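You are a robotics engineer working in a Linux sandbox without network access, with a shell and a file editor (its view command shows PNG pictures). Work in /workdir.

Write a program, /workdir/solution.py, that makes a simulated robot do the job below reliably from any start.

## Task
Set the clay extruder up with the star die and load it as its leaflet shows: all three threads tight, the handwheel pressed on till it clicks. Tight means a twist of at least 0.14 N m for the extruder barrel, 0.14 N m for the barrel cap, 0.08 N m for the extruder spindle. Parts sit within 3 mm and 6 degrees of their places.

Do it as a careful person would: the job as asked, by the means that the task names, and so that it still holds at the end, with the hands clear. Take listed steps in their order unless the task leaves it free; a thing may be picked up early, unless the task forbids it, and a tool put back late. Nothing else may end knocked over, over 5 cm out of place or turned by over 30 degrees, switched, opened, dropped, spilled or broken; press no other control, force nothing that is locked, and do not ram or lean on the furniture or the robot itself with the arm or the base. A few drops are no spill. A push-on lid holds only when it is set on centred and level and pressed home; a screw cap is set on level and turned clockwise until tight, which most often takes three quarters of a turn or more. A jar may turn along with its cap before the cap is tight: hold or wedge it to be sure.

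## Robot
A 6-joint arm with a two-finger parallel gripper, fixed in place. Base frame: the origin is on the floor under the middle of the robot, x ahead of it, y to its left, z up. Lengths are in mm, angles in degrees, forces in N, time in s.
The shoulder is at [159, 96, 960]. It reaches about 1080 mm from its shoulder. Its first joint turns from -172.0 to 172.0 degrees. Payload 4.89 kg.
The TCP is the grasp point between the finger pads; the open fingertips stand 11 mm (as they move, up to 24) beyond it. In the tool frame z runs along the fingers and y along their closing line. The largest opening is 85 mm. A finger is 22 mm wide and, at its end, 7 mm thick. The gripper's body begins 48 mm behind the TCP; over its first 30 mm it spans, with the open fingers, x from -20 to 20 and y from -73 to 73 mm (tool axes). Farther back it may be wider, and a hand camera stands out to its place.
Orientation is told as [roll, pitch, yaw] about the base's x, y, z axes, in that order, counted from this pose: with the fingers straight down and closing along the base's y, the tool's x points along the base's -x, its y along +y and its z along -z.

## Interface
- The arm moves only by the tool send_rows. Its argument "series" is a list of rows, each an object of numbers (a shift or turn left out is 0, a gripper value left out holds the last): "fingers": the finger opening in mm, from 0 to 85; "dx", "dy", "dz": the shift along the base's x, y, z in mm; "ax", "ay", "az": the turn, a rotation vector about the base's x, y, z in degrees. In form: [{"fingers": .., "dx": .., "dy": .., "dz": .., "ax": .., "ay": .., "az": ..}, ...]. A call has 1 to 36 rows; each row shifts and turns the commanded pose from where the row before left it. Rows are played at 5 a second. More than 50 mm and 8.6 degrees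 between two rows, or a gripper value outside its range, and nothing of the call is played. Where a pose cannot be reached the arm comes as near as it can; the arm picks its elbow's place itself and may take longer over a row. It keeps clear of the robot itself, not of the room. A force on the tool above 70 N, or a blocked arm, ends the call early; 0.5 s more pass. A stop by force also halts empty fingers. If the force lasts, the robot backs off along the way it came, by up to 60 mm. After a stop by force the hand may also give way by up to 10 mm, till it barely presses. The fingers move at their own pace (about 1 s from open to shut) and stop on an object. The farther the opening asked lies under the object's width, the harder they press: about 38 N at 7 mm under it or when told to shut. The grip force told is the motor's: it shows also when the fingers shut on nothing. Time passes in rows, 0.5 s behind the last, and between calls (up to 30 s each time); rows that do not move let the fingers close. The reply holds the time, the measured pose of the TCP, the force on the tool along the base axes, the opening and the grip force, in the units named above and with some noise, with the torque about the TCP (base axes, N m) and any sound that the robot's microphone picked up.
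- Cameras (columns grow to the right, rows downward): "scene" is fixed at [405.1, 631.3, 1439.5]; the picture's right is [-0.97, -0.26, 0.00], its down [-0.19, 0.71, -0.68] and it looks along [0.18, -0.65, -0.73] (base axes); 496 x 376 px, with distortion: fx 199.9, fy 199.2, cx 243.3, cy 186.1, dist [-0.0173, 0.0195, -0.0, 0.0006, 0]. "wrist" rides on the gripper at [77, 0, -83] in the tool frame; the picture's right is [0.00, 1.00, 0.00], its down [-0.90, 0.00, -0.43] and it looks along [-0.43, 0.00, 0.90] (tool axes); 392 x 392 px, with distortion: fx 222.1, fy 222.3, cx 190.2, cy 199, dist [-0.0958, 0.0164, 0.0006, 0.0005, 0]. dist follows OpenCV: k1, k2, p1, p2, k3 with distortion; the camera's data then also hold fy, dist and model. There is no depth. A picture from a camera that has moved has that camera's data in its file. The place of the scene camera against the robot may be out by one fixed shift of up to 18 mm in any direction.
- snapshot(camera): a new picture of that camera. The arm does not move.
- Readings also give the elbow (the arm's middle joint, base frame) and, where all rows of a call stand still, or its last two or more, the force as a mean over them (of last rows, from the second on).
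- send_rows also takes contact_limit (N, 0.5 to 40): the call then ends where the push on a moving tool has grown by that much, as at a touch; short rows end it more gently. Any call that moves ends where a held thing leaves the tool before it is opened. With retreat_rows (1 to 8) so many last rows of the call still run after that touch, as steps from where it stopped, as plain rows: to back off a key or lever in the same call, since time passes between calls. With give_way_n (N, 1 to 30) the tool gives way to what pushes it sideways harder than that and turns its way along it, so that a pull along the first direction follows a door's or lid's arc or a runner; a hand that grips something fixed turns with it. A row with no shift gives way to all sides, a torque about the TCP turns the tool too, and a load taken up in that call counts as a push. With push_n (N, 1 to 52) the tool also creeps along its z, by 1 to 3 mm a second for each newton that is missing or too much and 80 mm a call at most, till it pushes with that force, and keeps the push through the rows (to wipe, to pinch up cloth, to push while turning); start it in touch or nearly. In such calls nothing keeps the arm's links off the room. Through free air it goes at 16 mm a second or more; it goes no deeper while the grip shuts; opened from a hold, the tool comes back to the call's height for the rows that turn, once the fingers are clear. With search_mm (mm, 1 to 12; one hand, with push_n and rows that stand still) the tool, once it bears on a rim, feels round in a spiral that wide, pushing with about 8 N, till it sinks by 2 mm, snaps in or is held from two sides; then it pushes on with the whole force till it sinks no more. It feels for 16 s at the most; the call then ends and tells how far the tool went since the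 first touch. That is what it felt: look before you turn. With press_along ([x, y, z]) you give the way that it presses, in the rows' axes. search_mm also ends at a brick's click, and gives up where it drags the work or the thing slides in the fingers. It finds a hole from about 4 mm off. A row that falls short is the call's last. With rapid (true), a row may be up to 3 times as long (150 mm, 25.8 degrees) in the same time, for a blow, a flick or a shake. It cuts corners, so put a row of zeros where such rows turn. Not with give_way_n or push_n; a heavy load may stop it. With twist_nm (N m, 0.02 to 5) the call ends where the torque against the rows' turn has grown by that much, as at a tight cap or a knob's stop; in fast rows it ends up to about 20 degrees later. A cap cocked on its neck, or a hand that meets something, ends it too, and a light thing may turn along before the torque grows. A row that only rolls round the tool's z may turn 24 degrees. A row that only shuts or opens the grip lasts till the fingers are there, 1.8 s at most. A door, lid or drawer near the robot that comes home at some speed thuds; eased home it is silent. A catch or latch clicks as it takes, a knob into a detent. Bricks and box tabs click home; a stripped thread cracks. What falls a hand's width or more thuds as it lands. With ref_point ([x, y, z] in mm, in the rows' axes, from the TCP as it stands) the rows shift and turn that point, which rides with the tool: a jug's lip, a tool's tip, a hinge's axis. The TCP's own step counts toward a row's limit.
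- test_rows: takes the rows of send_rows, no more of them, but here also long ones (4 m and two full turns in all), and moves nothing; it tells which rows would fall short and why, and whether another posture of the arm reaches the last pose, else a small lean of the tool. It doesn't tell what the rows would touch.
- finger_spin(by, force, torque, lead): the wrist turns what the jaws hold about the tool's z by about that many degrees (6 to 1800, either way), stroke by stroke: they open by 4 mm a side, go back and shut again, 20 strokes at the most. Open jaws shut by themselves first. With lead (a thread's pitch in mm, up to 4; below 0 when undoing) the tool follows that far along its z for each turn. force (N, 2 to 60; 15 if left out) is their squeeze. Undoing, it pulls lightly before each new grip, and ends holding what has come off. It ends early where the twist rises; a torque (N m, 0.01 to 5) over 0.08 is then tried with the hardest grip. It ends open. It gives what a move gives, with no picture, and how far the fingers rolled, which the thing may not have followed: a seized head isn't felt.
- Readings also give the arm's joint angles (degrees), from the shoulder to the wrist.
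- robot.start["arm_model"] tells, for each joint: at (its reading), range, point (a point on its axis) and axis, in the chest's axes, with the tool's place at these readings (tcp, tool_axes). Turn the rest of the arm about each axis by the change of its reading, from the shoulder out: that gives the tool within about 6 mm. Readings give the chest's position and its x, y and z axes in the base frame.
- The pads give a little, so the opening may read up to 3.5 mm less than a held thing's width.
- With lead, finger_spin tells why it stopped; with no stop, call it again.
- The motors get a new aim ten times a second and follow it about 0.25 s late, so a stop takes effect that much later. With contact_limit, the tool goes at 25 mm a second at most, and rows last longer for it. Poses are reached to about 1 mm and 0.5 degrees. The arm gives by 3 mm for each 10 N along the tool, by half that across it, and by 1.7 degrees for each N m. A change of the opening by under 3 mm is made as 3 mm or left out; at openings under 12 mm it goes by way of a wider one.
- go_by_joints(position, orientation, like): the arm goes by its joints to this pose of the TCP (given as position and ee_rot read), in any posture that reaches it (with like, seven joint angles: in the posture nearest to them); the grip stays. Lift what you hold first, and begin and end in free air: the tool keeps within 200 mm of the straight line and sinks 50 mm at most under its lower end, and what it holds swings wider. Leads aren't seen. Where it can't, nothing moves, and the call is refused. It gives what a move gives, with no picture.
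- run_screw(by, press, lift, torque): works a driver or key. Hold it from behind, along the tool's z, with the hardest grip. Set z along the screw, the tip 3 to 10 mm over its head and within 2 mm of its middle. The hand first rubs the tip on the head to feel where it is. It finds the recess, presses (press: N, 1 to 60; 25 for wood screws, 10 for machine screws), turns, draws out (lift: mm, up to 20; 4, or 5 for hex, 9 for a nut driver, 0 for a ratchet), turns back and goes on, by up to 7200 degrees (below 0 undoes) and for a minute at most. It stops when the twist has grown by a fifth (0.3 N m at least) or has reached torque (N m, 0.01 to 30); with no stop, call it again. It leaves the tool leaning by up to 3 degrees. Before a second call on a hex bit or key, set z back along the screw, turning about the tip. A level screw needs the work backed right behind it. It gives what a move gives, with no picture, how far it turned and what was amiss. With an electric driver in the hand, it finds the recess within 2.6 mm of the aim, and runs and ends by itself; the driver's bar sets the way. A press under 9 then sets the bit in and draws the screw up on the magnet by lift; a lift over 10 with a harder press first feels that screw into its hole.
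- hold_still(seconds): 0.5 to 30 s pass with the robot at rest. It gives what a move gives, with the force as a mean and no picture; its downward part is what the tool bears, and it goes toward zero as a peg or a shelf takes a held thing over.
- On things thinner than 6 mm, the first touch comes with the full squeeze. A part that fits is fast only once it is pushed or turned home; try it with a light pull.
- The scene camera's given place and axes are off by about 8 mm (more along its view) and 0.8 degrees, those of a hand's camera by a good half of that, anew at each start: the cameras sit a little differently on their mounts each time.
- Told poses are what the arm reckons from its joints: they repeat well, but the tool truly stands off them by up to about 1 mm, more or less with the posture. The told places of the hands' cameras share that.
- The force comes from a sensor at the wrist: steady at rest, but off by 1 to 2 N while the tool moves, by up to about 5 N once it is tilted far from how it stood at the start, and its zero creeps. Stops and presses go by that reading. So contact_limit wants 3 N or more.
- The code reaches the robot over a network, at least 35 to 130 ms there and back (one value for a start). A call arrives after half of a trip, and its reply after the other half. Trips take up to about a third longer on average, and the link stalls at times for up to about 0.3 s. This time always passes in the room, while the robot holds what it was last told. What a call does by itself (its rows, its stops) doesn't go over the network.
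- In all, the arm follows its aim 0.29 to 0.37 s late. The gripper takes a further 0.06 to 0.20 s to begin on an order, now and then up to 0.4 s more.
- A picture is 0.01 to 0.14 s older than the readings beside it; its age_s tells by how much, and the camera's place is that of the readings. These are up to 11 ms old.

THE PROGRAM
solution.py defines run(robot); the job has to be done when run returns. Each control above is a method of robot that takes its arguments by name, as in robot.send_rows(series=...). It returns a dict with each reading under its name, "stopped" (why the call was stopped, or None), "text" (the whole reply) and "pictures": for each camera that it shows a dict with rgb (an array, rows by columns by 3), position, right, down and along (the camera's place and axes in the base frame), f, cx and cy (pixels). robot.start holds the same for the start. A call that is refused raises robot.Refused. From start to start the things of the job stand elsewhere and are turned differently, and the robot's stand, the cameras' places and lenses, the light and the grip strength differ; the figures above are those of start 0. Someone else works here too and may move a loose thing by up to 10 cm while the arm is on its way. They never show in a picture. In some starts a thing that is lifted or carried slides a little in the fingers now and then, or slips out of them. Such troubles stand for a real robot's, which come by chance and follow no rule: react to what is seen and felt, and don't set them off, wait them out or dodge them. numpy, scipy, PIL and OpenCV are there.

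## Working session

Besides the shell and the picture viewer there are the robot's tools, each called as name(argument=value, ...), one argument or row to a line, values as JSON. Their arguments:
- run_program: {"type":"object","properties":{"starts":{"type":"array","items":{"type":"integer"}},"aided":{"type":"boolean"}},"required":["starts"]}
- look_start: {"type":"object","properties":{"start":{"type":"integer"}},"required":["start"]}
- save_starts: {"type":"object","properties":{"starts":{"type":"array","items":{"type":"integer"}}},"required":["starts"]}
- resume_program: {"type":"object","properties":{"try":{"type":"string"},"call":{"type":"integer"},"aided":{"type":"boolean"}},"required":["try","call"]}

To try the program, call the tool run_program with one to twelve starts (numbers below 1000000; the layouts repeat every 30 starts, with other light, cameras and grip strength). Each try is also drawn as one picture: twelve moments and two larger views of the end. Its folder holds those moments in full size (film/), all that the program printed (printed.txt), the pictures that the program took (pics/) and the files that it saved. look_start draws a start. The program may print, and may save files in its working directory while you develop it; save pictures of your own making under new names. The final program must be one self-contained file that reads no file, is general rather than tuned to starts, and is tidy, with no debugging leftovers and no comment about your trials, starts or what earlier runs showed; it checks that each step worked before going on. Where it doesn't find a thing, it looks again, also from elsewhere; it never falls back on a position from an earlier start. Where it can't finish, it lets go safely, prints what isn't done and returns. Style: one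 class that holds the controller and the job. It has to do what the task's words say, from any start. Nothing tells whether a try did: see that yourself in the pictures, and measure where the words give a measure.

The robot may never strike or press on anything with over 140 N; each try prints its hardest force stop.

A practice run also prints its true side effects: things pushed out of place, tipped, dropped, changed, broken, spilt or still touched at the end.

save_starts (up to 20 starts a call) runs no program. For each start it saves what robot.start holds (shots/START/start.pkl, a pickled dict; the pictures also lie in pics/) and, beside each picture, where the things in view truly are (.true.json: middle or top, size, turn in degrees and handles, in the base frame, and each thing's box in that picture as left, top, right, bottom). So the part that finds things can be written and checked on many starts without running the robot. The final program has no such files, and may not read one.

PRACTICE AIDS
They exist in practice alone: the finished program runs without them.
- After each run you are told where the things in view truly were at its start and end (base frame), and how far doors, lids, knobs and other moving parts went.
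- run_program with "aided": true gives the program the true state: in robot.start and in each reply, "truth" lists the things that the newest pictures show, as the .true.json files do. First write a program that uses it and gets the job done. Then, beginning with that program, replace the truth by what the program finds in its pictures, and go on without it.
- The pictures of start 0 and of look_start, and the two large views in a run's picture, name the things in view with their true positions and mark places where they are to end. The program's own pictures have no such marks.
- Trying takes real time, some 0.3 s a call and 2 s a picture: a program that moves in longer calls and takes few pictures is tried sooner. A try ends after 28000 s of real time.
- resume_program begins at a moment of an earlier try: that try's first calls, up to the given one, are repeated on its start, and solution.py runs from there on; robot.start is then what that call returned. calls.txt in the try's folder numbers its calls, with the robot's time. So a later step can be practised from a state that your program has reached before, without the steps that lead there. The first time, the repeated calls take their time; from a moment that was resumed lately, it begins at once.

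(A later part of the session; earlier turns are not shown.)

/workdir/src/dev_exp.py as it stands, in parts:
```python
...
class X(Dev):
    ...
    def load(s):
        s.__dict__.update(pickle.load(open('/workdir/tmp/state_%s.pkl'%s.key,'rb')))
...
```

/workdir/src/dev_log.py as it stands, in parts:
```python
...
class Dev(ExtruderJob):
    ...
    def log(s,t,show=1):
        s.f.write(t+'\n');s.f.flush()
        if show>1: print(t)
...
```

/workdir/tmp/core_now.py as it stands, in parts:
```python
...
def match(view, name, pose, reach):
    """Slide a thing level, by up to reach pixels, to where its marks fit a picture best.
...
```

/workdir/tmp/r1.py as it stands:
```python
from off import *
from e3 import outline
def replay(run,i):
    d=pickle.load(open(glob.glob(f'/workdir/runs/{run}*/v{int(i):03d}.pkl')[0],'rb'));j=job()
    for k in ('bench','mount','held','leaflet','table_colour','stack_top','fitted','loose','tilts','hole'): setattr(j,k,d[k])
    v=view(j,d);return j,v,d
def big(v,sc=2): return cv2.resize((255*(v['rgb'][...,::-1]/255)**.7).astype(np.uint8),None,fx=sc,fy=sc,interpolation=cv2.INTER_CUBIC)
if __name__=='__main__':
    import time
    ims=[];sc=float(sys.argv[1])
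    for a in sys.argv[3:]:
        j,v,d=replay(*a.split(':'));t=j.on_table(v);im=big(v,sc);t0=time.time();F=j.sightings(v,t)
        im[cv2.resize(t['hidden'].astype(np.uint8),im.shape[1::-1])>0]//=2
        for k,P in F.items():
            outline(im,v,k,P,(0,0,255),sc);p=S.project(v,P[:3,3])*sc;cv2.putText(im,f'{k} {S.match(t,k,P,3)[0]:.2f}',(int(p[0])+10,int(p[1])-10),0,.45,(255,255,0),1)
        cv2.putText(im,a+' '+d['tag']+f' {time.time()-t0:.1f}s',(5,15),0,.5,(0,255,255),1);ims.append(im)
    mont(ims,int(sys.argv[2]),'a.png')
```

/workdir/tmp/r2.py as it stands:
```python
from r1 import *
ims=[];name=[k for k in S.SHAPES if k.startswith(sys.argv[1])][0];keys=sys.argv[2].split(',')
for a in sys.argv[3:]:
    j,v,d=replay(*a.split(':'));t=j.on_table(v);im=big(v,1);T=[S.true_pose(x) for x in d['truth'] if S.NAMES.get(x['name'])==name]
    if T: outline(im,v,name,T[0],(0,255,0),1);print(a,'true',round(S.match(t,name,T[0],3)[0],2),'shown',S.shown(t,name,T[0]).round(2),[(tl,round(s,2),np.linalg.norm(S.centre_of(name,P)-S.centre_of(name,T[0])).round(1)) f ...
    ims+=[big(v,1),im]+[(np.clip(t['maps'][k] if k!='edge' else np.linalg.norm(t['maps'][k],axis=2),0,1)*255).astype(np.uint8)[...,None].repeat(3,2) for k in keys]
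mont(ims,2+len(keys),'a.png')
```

```bash
cd /workdir; for s in 32 33 41 46; do echo "-- $s"; grep -v "^   #" runs/025_start$s/log.txt | grep -A17 "fit ('barrel" | head -18| cut -c1-130 | tr '\n' '|' ; echo; done; grep -B6 -A2 '!!.*slipped' runs/025_start32/log.txt | cut -c1-220; grep -A200 "fit ('spindle" runs/025_start39/log.txt | grep -v "^  view" | cut -c1-170 | head -90
```

```text
-- 32
== fit ('barrel',) #82 t173 real 175|  view 21 #85 locate barrel| located barrel at [ 31. 174.  21.] err[-0.1 -0.1  0.9] ang1|  view 22 #88 pick barrel| grip barrel (31, 60, 43) lean 80 in [55.12  0.   17.88] w 30.8|  view 23 #93 lifted barrel| lifted barrel err[-0.5 -0.1 -0. ] ang5|!! #94 ('barrel',) the barrel slipped out of the fingers|== fit ('barrel',) #95 t204 real 209|  view 24 #97 locate barrel|  notice: no barrel|  view 25 #99 locate barrel|  notice: no barrel|  view 26 #101 locate barrel|  notice: no barrel|  view 27 #103 locate barrel|  notice: no barrel|  view 28 #105 locate barrel|
-- 33
== fit ('barrel',) #82 t171 real 174|  view 21 #85 locate barrel| located barrel at [-119.   22.   21.] err[0.6 0.3 0.9] ang1|  view 22 #88 pick barrel| grip barrel (31, 60, 43) lean 50 in [39.9  -0.   45.28] w 30.7|  view 23 #94 lifted barrel| lifted barrel err[ 0.2 -0.1  0.5] ang3|  view 24 #97 hover barrel| hover barrel err[ 0.8  0.1 -0. ] ang1|  view 25 #102 locate barrel|  notice: no barrel; hair die err[ -89.  -268.6    0.5] ang0|  view 26 #104 locate barrel|  view 27 #106 locate barrel|  notice: no barrel; hair die err[ -89.1 -269.     0.5] ang0|  view 28 #108 locate barrel|  view 29 #110 locate barrel|  notice: no barrel; hair die err[ -89.4 -268.8    0.5] ang0|  view 30 #112 locate barrel|
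-- 41
== fit ('barrel',) #83 t176 real 182|  view 22 #86 locate barrel| located barrel at [-66.  57.  21.] err[-0.5  0.2  0.9] ang1|  view 23 #89 pick barrel| grip barrel (46, 12, 3) lean 66 in [ 4.56  0.   10.03] w 45.6|  view 24 #94 lifted barrel| lifted barrel err[-0.3  0.3  0.8] ang1|  view 25 #97 hover barrel| hover barrel err[0.2 0.2 0.8] ang0|  view 26 #102 locate barrel| located barrel at [  -1. -138.   21.] err[ 0.1 -0.1  0.9] ang44|  view 27 #105 pick barrel|  notice: ribbon die err[   9.5 -289.     0.5] ang0| grip barrel (31, 60, 43) lean 51 in [40.66 -0.   45.47] w 30.7|  view 28 #111 lifted barrel| lifted barrel err[0.  0.2 0.8] ang51|  view 29 #116 hover barrel| hover barrel err[-0.2 -0.1 -0.1] ang0|
-- 46
== fit ('barrel',) #86 t186 real 189|  view 21 #89 locate barrel|  notice: piston err[ 173.9 -140.3    0. ] ang0; no barrel|  view 22 #91 locate barrel|  notice: no barrel|  view 23 #93 locate barrel|  notice: no barrel|  view 24 #95 locate barrel|  view 25 #97 locate barrel|  notice: piston err[ 173.7 -140.2    0. ] ang0; no barrel|  view 26 #99 locate barrel|  notice: no piston; no barrel|  view 27 #101 locate barrel|  notice: no barrel|  view 28 #103 locate barrel|  notice: no barrel|  view 29 #105 locate barrel|  notice: no barrel|
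   #91 t196 {'n': 1, 'fingers': 21.0} p[ 43.1 177.7  28.1] F[-0.6, -0.3, 1.8] Tz-0.04 w30.8 
 grip barrel (31, 60, 43) lean 80 in [55.12  0.   17.88] w 30.8
   #92 t199 {'contact_limit': 15, 'n': 10} p[ 54.  180.7  71.2] F[-0.2, -0.4, -0.3] Tz-0.04 w30.8 
  view 23 #93 lifted barrel
 lifted barrel err[-0.5 -0.1 -0. ] ang5
   #94 t201 {'n': 18} p[ -2.9 141.7  66.8] F[-0.5, -0.5, 1.2] Tz-0.03 w20.8 stopped in row 8: the held thing left the tool; the commanded pose is now the measured one
!! #94 ('barrel',) the barrel slipped out of the fingers
   #95 t204 {'n': 8} p[ -3.4 141.6 126.1] F[-0.6, 0.5, 0.9] Tz0.0 w20.8 
== fit ('barrel',) #95 t204 real 209
== fit ('spindle',) #259 t700 real 665
   #260 t704 {'n': 15} p[216.8 -24.1  69.3] F[-0.3, -0.8, 0.0] Tz0.02 w11.6 
   #261 t706 {'n': 3} p[216.7 -24.2  72.4] F[0.1, -0.4, 0.7] Tz-0.02 w11.6 
   #263 t714 {'n': 36} p[127.   97.2 100. ] F[0.1, -0.4, -0.3] Tz-0.03 w11.6 
   #264 t716 {'n': 6} p[123.2 101.3  61.1] F[-0.4, -0.9, 0.5] Tz-0.02 w11.6 
  notice: no hair die
 located spindle at [194. 129.  13.] err[-0.2  0.8  0. ] ang0
   #266 t723 {'n': 29} p[197.4 108.1  72.2] F[-0.1, -1.2, -1.1] Tz0.05 w11.6 
   #267 t725 {'n': 1, 'fingers': 46.0} p[197.4 108.1  72.2] F[0.1, -1.4, -0.8] Tz0.08 w45.5 
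  notice: no hair die
   #269 t727 {'n': 5} p[197.4 108.5  49.3] F[0.2, -1.1, -0.6] Tz0.09 w45.5 
   #270 t730 {'contact_limit': 6, 'n': 11} p[197.2 108.3  27.7] F[0.7, -1.4, -1.0] Tz0.14 w45.5 
   #271 t732 {'n': 1, 'fingers': 16.0} p[197.1 108.2  27.8] F[0.2, -1.3, -0.8] Tz0.11 w26.1 
 grip spindle (26, 46.5, 40) lean -45 in [-26.81  -0.    47.48] w 26.1
   #272 t734 {'contact_limit': 15, 'n': 10} p[197.2 108.9  72.4] F[-0.3, -1.0, -1.3] Tz0.03 w15.7 stopped in row 10: the held thing left the tool; the commanded pose is n
!! #272 ('spindle',) the spindle slipped out of the fingers
   #273 t737 {'n': 8} p[197.1 108.9 132.4] F[0.2, -1.2, -1.1] Tz0.06 w15.7 
== fit ('spindle',) #273 t737 real 692
   #274 t742 {'n': 20} p[140.8 107.1 194.2] F[0.4, -1.0, -0.4] Tz-0.01 w15.7 
  notice: no hair die
   #276 t744 {'n': 9} p[114.9 158.5  47.8] F[0.3, -0.9, -0.1] Tz0.01 w15.7 
  notice: no hair die
 located spindle at [190. 189.  13.] err[0.4 2.6 2. ] ang44
   #278 t752 {'n': 30} p[193.9 168.1  72. ] F[0.0, -1.2, -0.8] Tz0.06 w15.7 
   #279 t754 {'n': 1, 'fingers': 46.0} p[193.9 168.1  72. ] F[-0.3, -1.2, -0.7] Tz0.04 w45.5 
  notice: no spindle; no hair die
!! #280 ('spindle',) the spindle has been moved
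   #281 t756 {'n': 8} p[193.9 168.3 131.4] F[0.5, -0.9, -1.1] Tz0.06 w45.5 
== fit ('spindle',) #281 t756 real 708
   #282 t765 {'n': 36} p[157.7 169.6 194.2] F[0.3, -0.6, -0.5] Tz0.01 w45.5 
   #283 t766 {'n': 3} p[157.7 169.6 193.8] F[0.6, -0.9, -0.4] Tz0.03 w45.5 
  notice: no hair die
   #285 t769 {'n': 9} p[175.2 105.   47.6] F[0.0, -0.8, 0.0] Tz0.01 w45.5 
  notice: no hair die
 located spindle at [191. 188.  13.] err[-0.2  1.6  2. ] ang43
   #287 t773 {'n': 11} p[194.1 166.3  71.5] F[0.2, -0.9, -1.1] Tz0.04 w45.5 
   #288 t774 {'n': 1, 'fingers': 46.0} p[194.  166.4  71.6] F[0.1, -1.1, -1.3] Tz0.04 w45.5 
  notice: no hair die
   #290 t776 {'n': 5} p[193.9 166.3  48.4] F[0.1, -1.1, -0.5] Tz0.08 w45.5 
   #291 t777 {'n': 3} p[194.2 167.6  49.5] F[0.1, -1.3, -0.6] Tz0.12 w45.5 
   #292 t780 {'contact_limit': 6, 'n': 11} p[194.2 167.6  27.7] F[0.3, -1.4, -0.5] Tz0.11 w45.5 
   #293 t782 {'n': 1, 'fingers': 16.0} p[194.2 167.6  27.7] F[0.4, -1.2, -0.4] Tz0.09 w24.9 
 grip spindle (26, 46.5, 40) lean 45 in [25.92 -0.   47.22] w 24.9
   #294 t785 {'contact_limit': 15, 'n': 10} p[194.8 167.1  73.1] F[0.0, -1.2, -2.5] Tz0.06 w24.9 
 lifted spindle err[0.3 1.7 2.4] ang53
   #296 t792 {'n': 30} p[139.5  -0.6 110.4] F[0.9, -1.2, -1.2] Tz0.12 w24.9 
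   #297 t793 {'n': 4} p[139.7  -0.6  95.7] F[0.9, -1.9, -1.9] Tz0.2 w24.9 
 hover spindle err[-3.5  0.6 -1.7] ang11
   #299 t796 {'contact_limit': 4, 'n': 29} p[140.1  -0.4  86.8] F[1.8, -1.8, 0.2] Tz0.18 w24.9 stopped in row 13: the force on the tool changed by as much as was asked; t
   #300 t806 {'push_n': 8, 'search_mm': 4, 'press_along': [0, 0, -1], 'n': 3} p[143.   -4.   69.7] F[1.7, -1.2, 0.1] Tz0.12 w24.9 stopped in row 3: it sank and bears agai
   #301 t808 {'contact_limit': 5, 'n': 4} p[143.   -4.   69.6] F[1.3, -1.3, 3.1] Tz0.14 w24.9 
   #302 t809 {'n': 1, 'fingers': 38.9} p[143.   -4.   69.6] F[1.1, -1.5, -0.5] Tz0.14 w38.9 
   #303 t811 {'n': 7} p[143.   -4.  115.7] F[1.2, -1.6, -1.3] Tz0.14 w39.1 
   #304 t815 {'n': 15} p[145.8  84.8 101.3] F[-0.2, -0.5, -0.3] Tz0.0 w38.9 
  notice: no hair die
 located spindle at [157.  11.  35.] err[-1.1  1.6  0.5] ang0
   #306 t819 {'n': 13} p[156.5  11.1 112.1] F[0.0, -0.2, 0.0] Tz-0.02 w38.9 
   #307 t820 {'n': 1, 'fingers': 46.0} p[156.5  11.1 112. ] F[-0.1, -0.3, 0.1] Tz-0.02 w46.1 
  notice: no hair die
   #309 t822 {'n': 5} p[156.4  10.7  89.4] F[-0.2, -0.2, 0.1] Tz-0.01 w46.1 
   #310 t825 {'contact_limit': 6, 'n': 11} p[156.3  10.8  67.8] F[0.1, -0.8, 0.3] Tz0.01 w46.1 
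   #311 t827 {'n': 1, 'fingers': 16.0} p[156.3  10.8  67.9] F[0.0, -0.4, 0.7] Tz-0.01 w26.1 
 grip spindle (26, 46.5, 40) lean -0 in [-0.22 -0.   64.9 ] w 26.1
   #312 t830 {'contact_limit': 15, 'n': 10} p[156.6  10.8 112. ] F[0.2, -0.7, -0.7] Tz-0.03 w26.1 
 lifted spindle err[-0.9  0.6  0.6] ang1
   #314 t834 {'n': 17} p[ -0.3  -0.4 236.1] F[0.4, -0.5, -1.2] Tz-0.01 w26.1 
   #315 t836 {'n': 4} p[ -0.2  -0.2 220.7] F[-0.3, -0.6, -0.5] Tz0.02 w26.1 
 hover spindle err[-0.5  0.9  0.3] ang1
   #317 t840 {'contact_limit': 4, 'n': 20} p[ -0.1  -0.4 207. ] F[-0.3, -1.0, 0.1] Tz0.0 w26.1 stopped in row 17: the force on the tool changed by as much as was asked; t
   #318 t842 {'push_n': 8, 'n': 10} p[ -0.4  -0.2 206.7] F[-1.2, -0.4, 5.4] Tz0.02 w26.1 
 set in spindle foot 141.8
   #319 t910 finger_spin{'by': 1300, 'force': 30, 'torque': 0.12, 'lead': 1.2} p[ -0.1  -0.  204. ] F[0.3, -0.3, 0.2] Tz0.0 w38.3 fingers rolled: 1020.0 strokes: 7
   #320 t914 {'n': 21} p[ -0.3  -0.3 204.2] F[0.0, -0.6, -0.1] Tz0.01 w38.3 
   #321 t916 hold_still{'seconds': 0.5} p[ -0.3  -0.3 204.2] F[-0.1, -1.0, -0.2] Tz0.01 w38.3 
   #322 t917 {'n': 1, 'fingers': 14.0} p[ -0.4  -0.2 204.3] F[0.3, -0.5, 0.3] Tz0.02 w26.1 
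   #323 t919 {'n': 3} p[ -0.3  -0.1 204.3] F[-0.3, -0.3, 0.0] Tz0.01 w26.1 
   #324 t920 {'n': 3} p[ -0.3  -0.1 204.3] F[0.4, -0.1, -0.1] Tz-0.01 w26.1 
   #325 t921 {'n': 3} p[ -0.3  -0.1 204.3] F[0.2, -0.3, 0.4] Tz0.02 w26.1 
   #326 t923 {'n': 3} p[ -0.3   0.  204.2] F[0.1, -0.6, 0.2] Tz0.0 w26.1 
   #327 t924 {'n': 3} p[ -0.3   0.  204.2] F[-0.1, -0.4, 0.1] Tz0.01 w26.1 
   #328 t925 {'n': 3} p[ -0.3   0.  204.2] F[0.0, -0.7, 0.4] Tz0.02 w26.1 
   #329 t927 {'n': 3} p[ -0.3   0.  204.2] F[-0.2, -0.4, -0.1] Tz0.0 w26.1 
   #330 t928 {'n': 3} p[ -0.3   0.  204.2] F[-0.2, -0.7, -0.1] Tz0.01 w26.1 
   #331 t930 {'n': 1, 'fingers': 40.0} p[ -0.3   0.  204.2] F[-0.3, -0.8, -0.4] Tz-0.01 w40.3 
 wrench False
   #332 t997 finger_spin{'by': 1300, 'force': 30, 'torque': 0.12, 'lead': 1.2} p[ -0.1  -0.5 201.9] F[0.3, 0.0, -0.1] Tz-0.01 w38.3 fingers rolled: 990.0 strokes: 7
   #333 t1002 {'n': 21} p[ -0.4  -0.2 201.9] F[-0.1, -0.6, 0.0] Tz-0.01 w38.3 
   #334 t1003 hold_still{'seconds': 0.5} p[ -0.4  -0.2 201.9] F[-0.2, -0.6, 0.1] Tz0.0 w38.3 
   #335 t1005 {'n': 1, 'fingers': 14.0} p[ -0.4  -0.2 202. ] F[0.2, -0.4, 0.2] Tz0.01 w25.5 
   #336 t1006 {'n': 3} p[ -0.4  -0.  201.9] F[0.3, -0.3, -0.2] Tz0.04 w25.2 
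```

```bash
cd /workdir/tmp; python r2.py barrel grey,edge 025_start32:24 025_start33:25 025_start46:21 025_start46:25; grep -v "^   #" ../runs/025_start41/log.txt | grep -A28 "fit ('barrel" | sed -n 18,28p;  python - <<'E'
import pickle
for r,i in (('025_start32',24),('025_start39',62),('025_start39',63),('025_start39',64)):
    d=pickle.load(open(f'/workdir/runs/{r}/v{i:03d}.pkl','rb'));print(i,d['tag'],[t for t in d['truth'] if t['name'] in('extruder barrel' if '32' in r else 'extruder spindle',)])
E
```

```text
025_start32:24 true 0.02 shown 0.48 [(95.5, 0.4, np.float64(2.5)), (95.5, 0.35, np.float64(1.6)), (95.5, 0.34, np.float64(157.5)), (95.5, 0.35, np.float64(1.6))]
025_start33:25 true 0.47 shown 1.0 [(0, 0.47, np.float64(1.5)), (0, 0.47, np.float64(1.6)), (0, 0.47, np.float64(1.6)), (0, 0.46, np.float64(1.5))]
025_start46:21 true 0.08 shown 0.73 [(95.5, 0.38, np.float64(1.5)), (95.5, 0.3, np.float64(175.9)), (95.5, 0.38, np.float64(1.5)), (95.5, 0.3, np.float64(176.0))]
025_start46:25 true 0.07 shown 0.73 [(95.5, 0.38, np.float64(2.4)), (95.5, 0.29, np.float64(177.7)), (95.5, 0.29, np.float64(177.8))]
 hover barrel err[-0.2 -0.1 -0.1] ang0
  view 30 #121 locate barrel
  notice: no barrel; ribbon die err[   9.5 -289.     0.5] ang0; hair die err[ 386.5 -273.8    0.5] ang0
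  view 31 #123 locate barrel
  notice: no ribbon die
  view 32 #125 locate barrel
  notice: no barrel; no ribbon die; hair die err[ 386.2 -273.6    0.5] ang0
  view 33 #127 locate barrel
  notice: no barrel; no ribbon die; hair die err[ 386.2 -273.6    0.5] ang0
  view 34 #129 locate barrel
  notice: no ribbon die; no hair die
24 locate barrel [{'name': 'extruder barrel', 'centre': [914.0, 95.0, 760.0], 'size': [46.0, 46.0, 90.0], 'yaw': -154.0, 'tilt': 96, 'foot_top_z': [728.0, 793.0]}]
62 pick spindle [{'name': 'extruder spindle', 'centre': [1071.0, 94.0, 751.0], 'size': [26.0, 26.0, 63.0], 'yaw': 13.0, 'tilt': 77, 'foot_top_z': [729.0, 773.0]}]
63 locate spindle [{'name': 'extruder spindle', 'centre': [1071.0, 94.0, 751.0], 'size': [26.0, 26.0, 63.0], 'yaw': 13.0, 'tilt': 77, 'foot_top_z': [729.0, 773.0]}]
64 locate spindle [{'name': 'extruder spindle', 'centre': [1071.0, 94.0, 751.0], 'size': [26.0, 26.0, 63.0], 'yaw': 13.0, 'tilt': 77, 'foot_top_z': [729.0, 773.0]}]
```

View /workdir/tmp/a.png

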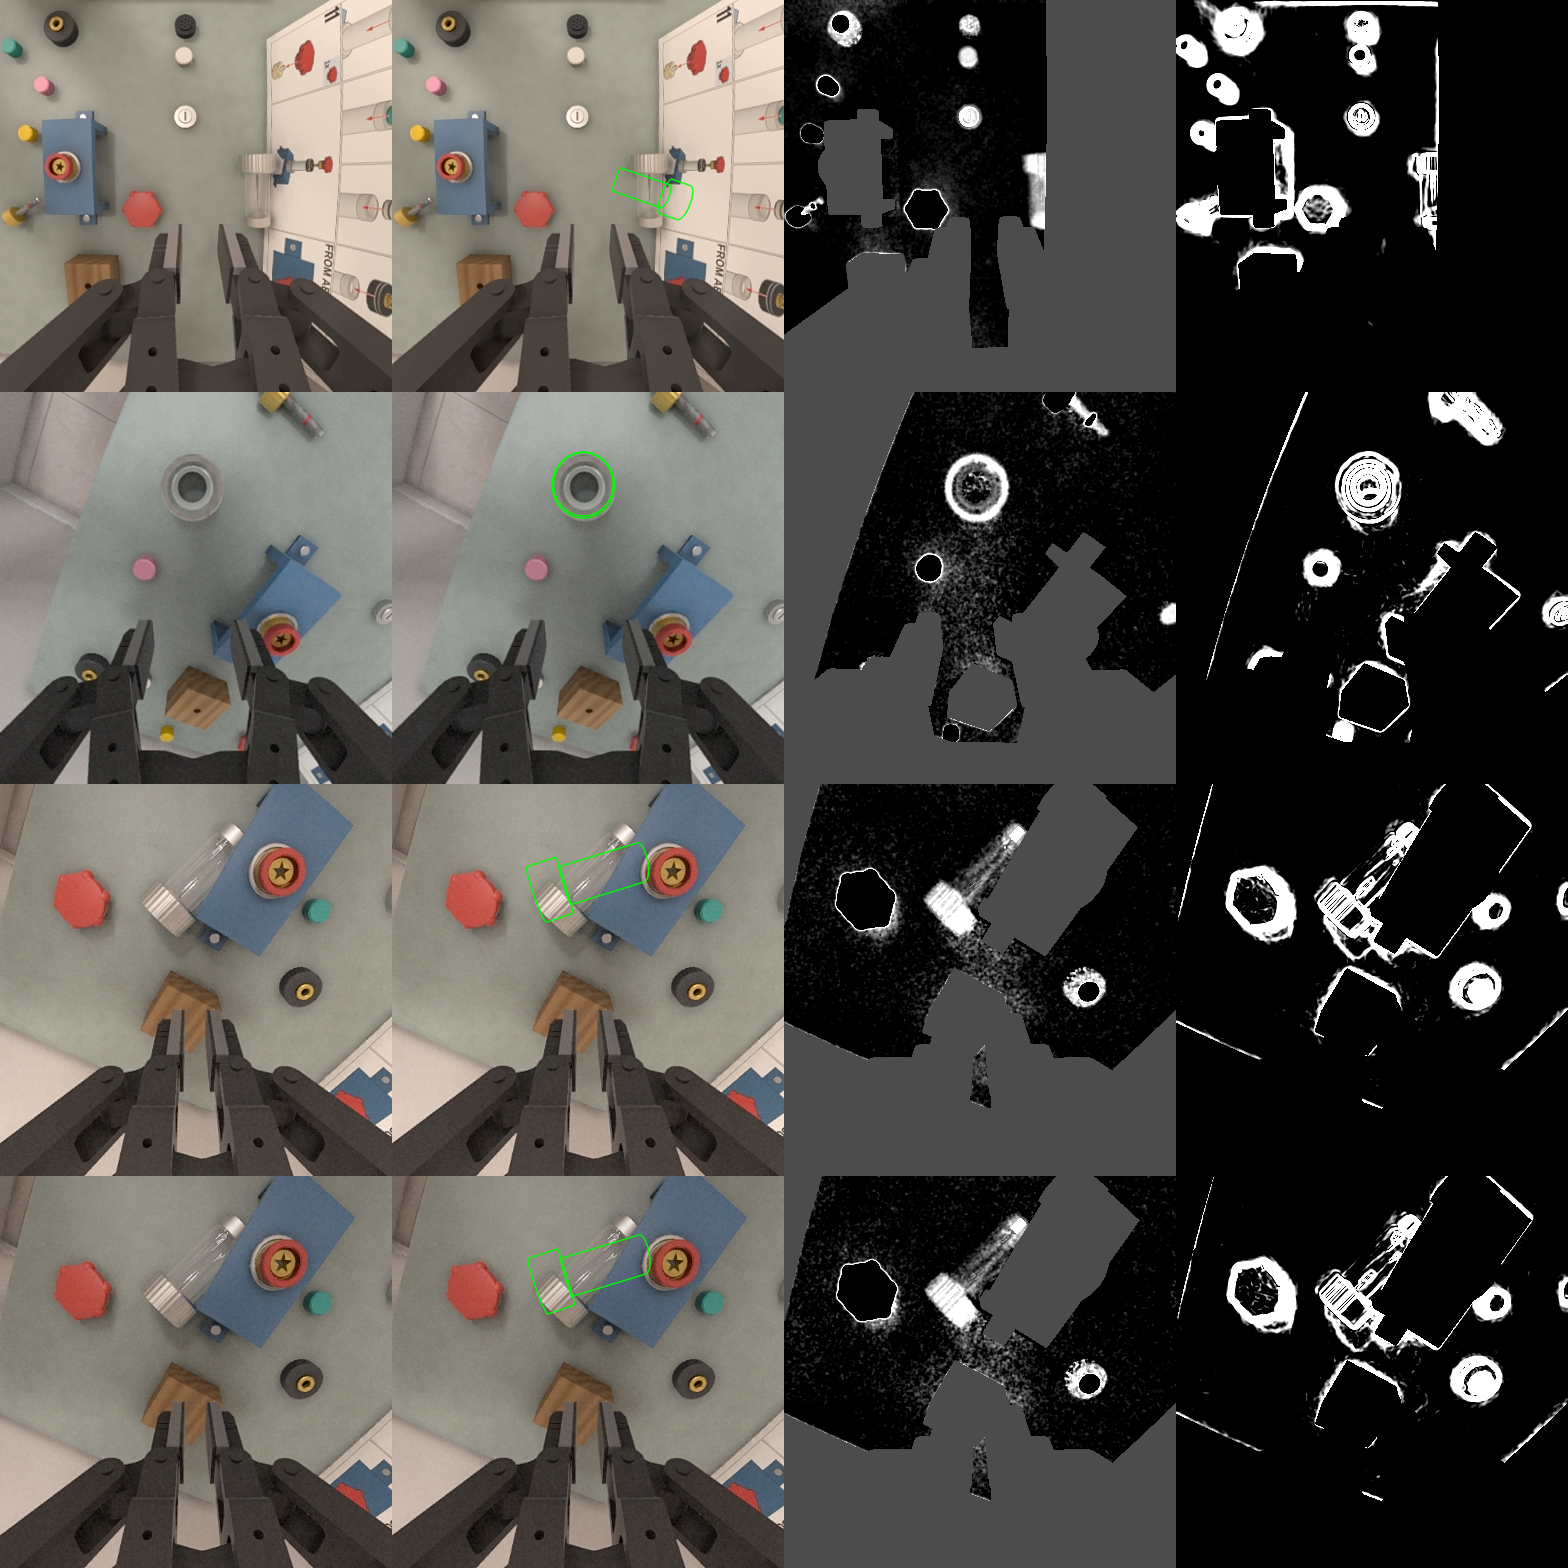

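```bash
cd /workdir; cat > tmp/st.py <<'E'
import sys,glob,re,collections,numpy as np
np.set_printoptions(suppress=True,linewidth=200,precision=1)
F=collections.defaultdict(list)
for f in sorted(sum((glob.glob(f'/workdir/runs/{p}*/log.txt') for p in sys.argv[1:]),[])):
    r=f.split('/')[-2];L=open(f).read().split('\n');view=0;step=''
    for i,l in enumerate(L):
        if l.startswith('  view'): view=l.split()[1]
        if l.startswith('== '): step=l[3:].split('#')[0].replace('fit','').strip(" (',)")
        m=re.match(r' (lifted|hover|located) (.*?) (at .*)?err\[(.*)\] ang(\d+)',l)
        if m:
            e=np.array(m[4].split(),float);lying=m[2] in('barrel','spindle')
            if np.abs(e).max()>1.6 or int(m[5])>2 and not lying: print(r,view,l)
        m=re.match(r' feel (\S+) (\S+)',l)
        if m: F['feel '+m[1]].append(float(m[2]))
        m=re.match(r' set in (.*) foot (\S+)',l)
        if m: F['foot '+m[1]].append(float(m[2]))
        if 'search_mm' in l: print(r,step,'search',l.split('stopped')[-1][:150])
        if l.startswith('!!') and 'nowhere' not in l: print(r,view,l)
        if l.startswith(' wrench'): F['wrench '+step].append(l.split()[1]=='True')
for k,v in F.items(): print(k,len(v),np.array([np.min(v),np.mean(v),np.max(v)],float),end=' | ')
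E
python tmp/st.py 025; echo; grep -A75 "fit ('handwheel" runs/025_start30/log.txt | grep -A30 "hover handwheel" | cut -c1-170;  grep -B3 -A3 "slipped" runs/025_start39/log.txt | tail -7| cut -c1-170; grep -A42 "set in barrel" runs/025_start30/log.txt | cut -c1-120
```

```text
025_start32 23 !! #94 ('barrel',) the barrel slipped out of the fingers
025_start39 21  located barrel at [47. 75. 21.] err[-1.1  1.8  0.9] ang1
025_start39 28  hover barrel err[-0.7  2.2 -1. ] ang1
025_start39 59 !! #272 ('spindle',) the spindle slipped out of the fingers
025_start39 61  located spindle at [190. 189.  13.] err[0.4 2.6 2. ] ang44
025_start39 62 !! #280 ('spindle',) the spindle has been moved
025_start39 64  located spindle at [191. 188.  13.] err[-0.2  1.6  2. ] ang43
025_start39 66  lifted spindle err[0.3 1.7 2.4] ang53
025_start39 67  hover spindle err[-3.5  0.6 -1.7] ang11
025_start39 spindle search  in row 3: it sank and bears again, or is held from two sides; the commanded pose is now the measured one
025_start39 74 !! #373 ('handwheel',) the handwheel slipped out of the fingers
feel 56.0 8 [-0.8 -0.3  0.2] | foot die 8 [52.4 53.  53.5] | feel 66 8 [-0.7 -0.3 -0.1] | foot seal 8 [62.  62.5 62.9] | feel 72 8 [-0.3 -0.   0.2] | foot barrel 4 [54.3 54.4 54.7] | wrench barrel 4 [1. 1. 1.] | feel 140 8 [-0.2  0.1  0.2] | foot pink log 4 [131.9 131.9 132. ] | foot yellow log 4 [131.7 132.1 133.3] | foot teal log 4 [132.3 132.7 133.4] | foot piston 4 [133.  133.7 134.8] | foot cap 4 [134.3 134.5 134.9] | wrench cap 5 [0.  0.8 1. ] | feel 150 4 [-0.1  0.   0.1] | foot spindle 4 [141.6 141.7 141.8] | wrench spindle 12 [0.  0.3 1. ] | feel 188 4 [-0.2  0.1  0.3] | foot handwheel 4 [189.2 189.4 189.6] | feel 209 8 [0.  0.7 1.5] | 
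  view 65 #341 hover handwheel
 hover handwheel err[ 0.  -0.6  0.4] ang0
   #342 t997 {'contact_limit': 4, 'n': 20} p[ -0.2   0.1 221.8] F[0.9, -1.4, -0.5] Tz0.01 w47.5 stopped in row 20: the force on the tool changed by as much as was asked; 
   #343 t999 {'push_n': 8, 'n': 10} p[  0.2  -0.1 221.6] F[0.3, -0.7, 7.2] Tz0.01 w47.5 
 set in handwheel foot 189.6
   #344 t1001 {'n': 1, 'fingers': 61.5} p[  0.1  -0.1 221.8] F[1.2, -1.2, -1.3] Tz0.02 w61.5 
   #345 t1003 {'n': 5} p[  0.3  -0.3 240.3] F[1.5, -0.5, -1.1] Tz-0.01 w61.5 
   #346 t1004 {'n': 3} p[  0.3  -0.3 240.3] F[1.7, -0.5, -1.1] Tz-0.02 w61.5 
   #347 t1006 {'n': 1, 'fingers': 12.0} p[  0.3  -0.3 240.3] F[1.7, -0.6, -1.2] Tz-0.01 w11.5 
   #348 t1007 {'n': 3} p[  0.2  -0.2 237.4] F[1.8, -0.6, -0.3] Tz-0.01 w11.5 
   #349 t1009 {'n': 3} p[ -0.8   0.5 242.4] F[1.8, -0.8, -0.7] Tz-0.01 w11.5 
   #350 t1010 {'n': 3} p[ -0.8   0.5 242.3] F[1.7, -0.4, -0.9] Tz-0.01 w11.5 
   #351 t1013 {'contact_limit': 4, 'n': 20} p[  0.3   0.  234.8] F[1.0, -0.7, 0.0] Tz0.01 w11.5 stopped in row 13: the force on the tool changed by as much as was asked; 
   #352 t1015 {'push_n': 6, 'n': 4} p[  0.4   0.3 234.7] F[0.5, -0.4, 5.9] Tz0.01 w11.5 
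 feel 209 1.50
   #353 t1018 {'push_n': 12, 'n': 8} p[  0.4   0.4 234.5] F[-0.2, -0.7, 11.7] Tz0.01 w11.5 
   #354 t1020 {'push_n': 22, 'n': 8} p[  0.4   0.6 234.4] F[-2.5, -0.6, 21.8] Tz0.01 w11.5 
   #355 t1022 {'push_n': 32, 'n': 8} p[  0.2   0.1 233.2] F[-4.8, -0.7, 32.1] Tz0.01 w12.0 heard: snap
   #356 t1024 {'n': 4} p[  0.3   0.  233.4] F[-1.0, -0.2, 10.0] Tz0.03 w11.5 
   #357 t1025 {'n': 1, 'fingers': 12.0} p[  0.3   0.  233.4] F[-1.2, 0.0, 9.9] Tz0.02 w11.5 
   #358 t1026 {'n': 3} p[  0.2  -0.1 233.3] F[0.0, -1.0, 13.5] Tz0.02 w11.5 
   #359 t1028 {'n': 3} p[ -1.   -0.  235.2] F[1.3, -1.0, -0.4] Tz-0.01 w11.5 
   #360 t1029 {'n': 3} p[  0.2   0.1 241.7] F[1.3, -0.6, -0.7] Tz0.0 w11.5 
   #361 t1033 {'contact_limit': 4, 'n': 20} p[  0.1  -0.1 233.6] F[1.0, -0.6, -0.5] Tz0.01 w11.5 stopped in row 15: the force on the tool changed by as much as was asked;
   #362 t1034 {'push_n': 6, 'n': 4} p[  0.1  -0.  233.5] F[-0.2, -0.7, 5.3] Tz0.01 w11.5 
 feel 209 0.30
   #363 t1036 {'n': 5} p[  0.2   0.1 252.5] F[0.6, -0.2, -1.0] Tz-0.01 w11.5 
== withdraw () #363 t1036 real 1029
   #364 t1038 {'n': 7} p[  0.5  -0.1 296.5] F[1.5, -0.7, -0.8] Tz-0.02 w11.5 
   #365 t1040 {'n': 3} p[  0.5   0.  296.5] F[1.5, -0.9, -0.9] Tz-0.02 w11.5 
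  view 74 #372 lifted handwheel
 lifted handwheel err[-0.8  0.5  0.5] ang0
   #373 t1084 {'n': 20} p[ 21.  103.2 242.5] F[0.1, 0.0, -0.2] Tz0.02 w38.0 heard: thud stopped in row 12: the held thing left the tool; the commanded pose is now the mea
!! #373 ('handwheel',) the handwheel slipped out of the fingers
   #374 t1086 {'n': 8} p[ 20.2 103.  300.1] F[-0.2, 0.2, -0.4] Tz-0.04 w38.0 
== fit ('handwheel',) #374 t1086 real 1024
   #375 t1090 {'n': 16} p[-20.3 141.8 194.8] F[0.2, -0.6, 0.0] Tz0.0 w38.3 
 set in barrel foot 54.4
   #120 t343 finger_spin{'by': 1300, 'force': 30, 'torque': 0.2, 'lead': 1.5} p[  0.1  -0.1 134.2] F[0.6, -0.3, -0.6] Tz
   #121 t346 {'n': 11} p[  0.2   0.1 134.3] F[0.2, -0.8, -1.3] Tz0.0 w47.2 
   #122 t348 hold_still{'seconds': 0.5} p[  0.2   0.1 134.3] F[0.3, -0.5, -1.5] Tz0.0 w47.2 
   #123 t349 {'n': 1, 'fingers': 19.0} p[  0.1  -0.  134.4] F[0.0, -1.0, -1.3] Tz0.01 w30.8 
   #124 t350 {'n': 3} p[  0.1  -0.  134.4] F[0.3, 0.0, -1.0] Tz0.26 w30.8 
   #125 t352 {'n': 3} p[  0.1  -0.  134.4] F[0.7, -0.1, -1.5] Tz0.38 w30.8 
   #126 t353 {'n': 1, 'fingers': 45.0} p[  0.2  -0.1 134.4] F[1.1, 0.1, -1.4] Tz0.0 w44.8 
 wrench True
   #127 t356 {'n': 7} p[ -0.2  -0.3 180.4] F[0.5, -0.3, -0.9] Tz-0.01 w45.2 
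   #128 t357 {'n': 1, 'fingers': 12.0} p[ -0.2  -0.3 180.3] F[1.0, -0.6, -1.1] Tz-0.01 w12.0 
   #129 t358 {'n': 3} p[ -0.2  -0.1 173.4] F[0.6, -0.6, -0.7] Tz0.01 w12.0 
   #130 t362 {'contact_limit': 4, 'n': 20} p[ -0.1  -0.1 164.4] F[1.1, 0.2, -0.4] Tz0.0 w12.0 stopped in row 17: the for
   #131 t364 {'push_n': 6, 'n': 4} p[ -0.1   0.1 164.3] F[-0.4, -0.1, 5.6] Tz0.03 w12.0 
 feel 140 0.10
   #132 t366 {'n': 5} p[ -0.2  -0.4 187.1] F[0.2, -1.0, -1.2] Tz-0.01 w12.0 
== fit ('pink log',) #132 t366 real 385
   #133 t370 {'n': 16} p[-24.9 115.7  54.4] F[0.8, -0.6, -0.2] Tz0.03 w12.0 
   #134 t371 {'n': 3} p[-25.2 115.5  57.5] F[0.4, -0.4, -0.9] Tz0.01 w12.0 
  view 29 #135 locate pink log
 located pink log at [-77.  60.   8.] err[-0.2 -0.2  0. ] ang0
   #136 t375 {'n': 11} p[-76.7  59.8  78.5] F[0.9, -1.7, -0.8] Tz0.02 w12.0 
   #137 t376 {'n': 1, 'fingers': 41.2} p[-76.7  59.8  78.5] F[1.3, -1.5, -1.3] Tz0.02 w41.2 
  view 30 #138 pick pink log
   #139 t379 {'n': 5} p[-76.4  60.   55.7] F[0.4, -0.3, -0.9] Tz0.0 w40.8 
   #140 t382 {'contact_limit': 6, 'n': 11} p[-77.   59.8  33.7] F[1.1, -0.8, -0.6] Tz0.02 w40.8 
   #141 t384 {'n': 1, 'fingers': 18.2} p[-76.9  59.8  33.8] F[0.8, -0.5, -0.3] Tz0.02 w21.2 
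 grip pink log (21.2, 13, 9) lean 0 in [-0.08 -0.   33.8 ] w 21.2
   #142 t386 {'contact_limit': 15, 'n': 10} p[-77.   60.   78.4] F[0.6, -0.6, -0.9] Tz-0.01 w21.2 
  view 31 #143 lifted pink log
 lifted pink log err[ 0.8  0.  -0.4] ang0
   #144 t391 {'n': 15} p[  0.2  -0.6 195.1] F[0.8, -0.2, -0.9] Tz0.02 w21.2 
   #145 t392 {'n': 4} p[  0.1  -0.6 180.2] F[0.2, -0.2, -1.3] Tz0.02 w21.2 
  view 32 #146 hover pink log
 hover pink log err[ 0.1 -0.4  0.4] ang0
   #147 t397 {'contact_limit': 4, 'n': 18} p[  0.2  -0.4 165.7] F[0.5, -0.7, -1.0] Tz0.03 w21.2 
 set in pink log foot 131.9
   #148 t398 {'n': 1, 'fingers': 35.2} p[  0.2  -0.4 165.7] F[0.7, -0.3, -0.9] Tz0.03 w35.2 
   #149 t400 {'n': 4} p[ -0.1  -0.5 182.8] F[1.0, -0.7, -0.7] Tz0.0 w35.2 
   #150 t401 {'n': 3} p[ -0.1  -0.5 182.7] F[1.0, -0.5, -0.6] Tz0.0 w35.2 
   #151 t404 {'n': 9} p[ 52.5  54.9 183.4] F[0.3, -0.7, -0.8] Tz0.0 w35.2 
  view 33 #152 hover pink log
== fit ('yellow log',) #152 t404 real 421
```

View /workdir/runs/025_start30/film.png

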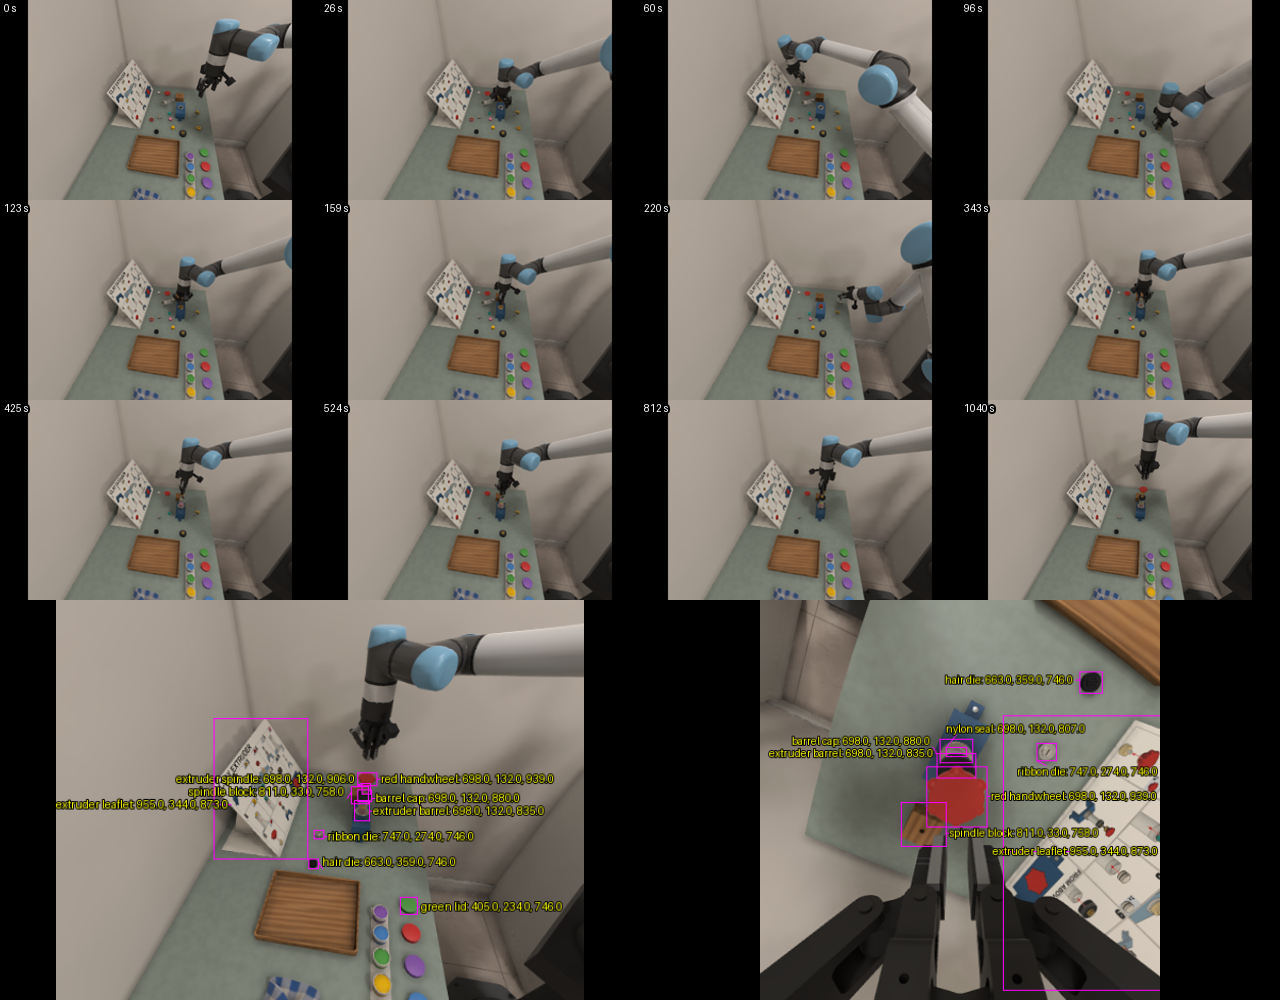

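```bash
cd /workdir && ls && wc -l src/* && cat src/00_head.py src/01_vision.py
```

```text
build.sh
pics
runs
shots
solution.py
src
start0
tmp
    271 src/00_head.py
    239 src/01_vision.py
    193 src/10_motion.py
    149 src/20_looking.py
    161 src/30_handling.py
    151 src/40_job.py
      9 src/dev_base.py
     30 src/dev_collect.py
    103 src/dev_exp.py
     91 src/dev_log.py
     13 src/exp.py
      0 src/old
   1410 totalwc: src/old: Is a directory
```

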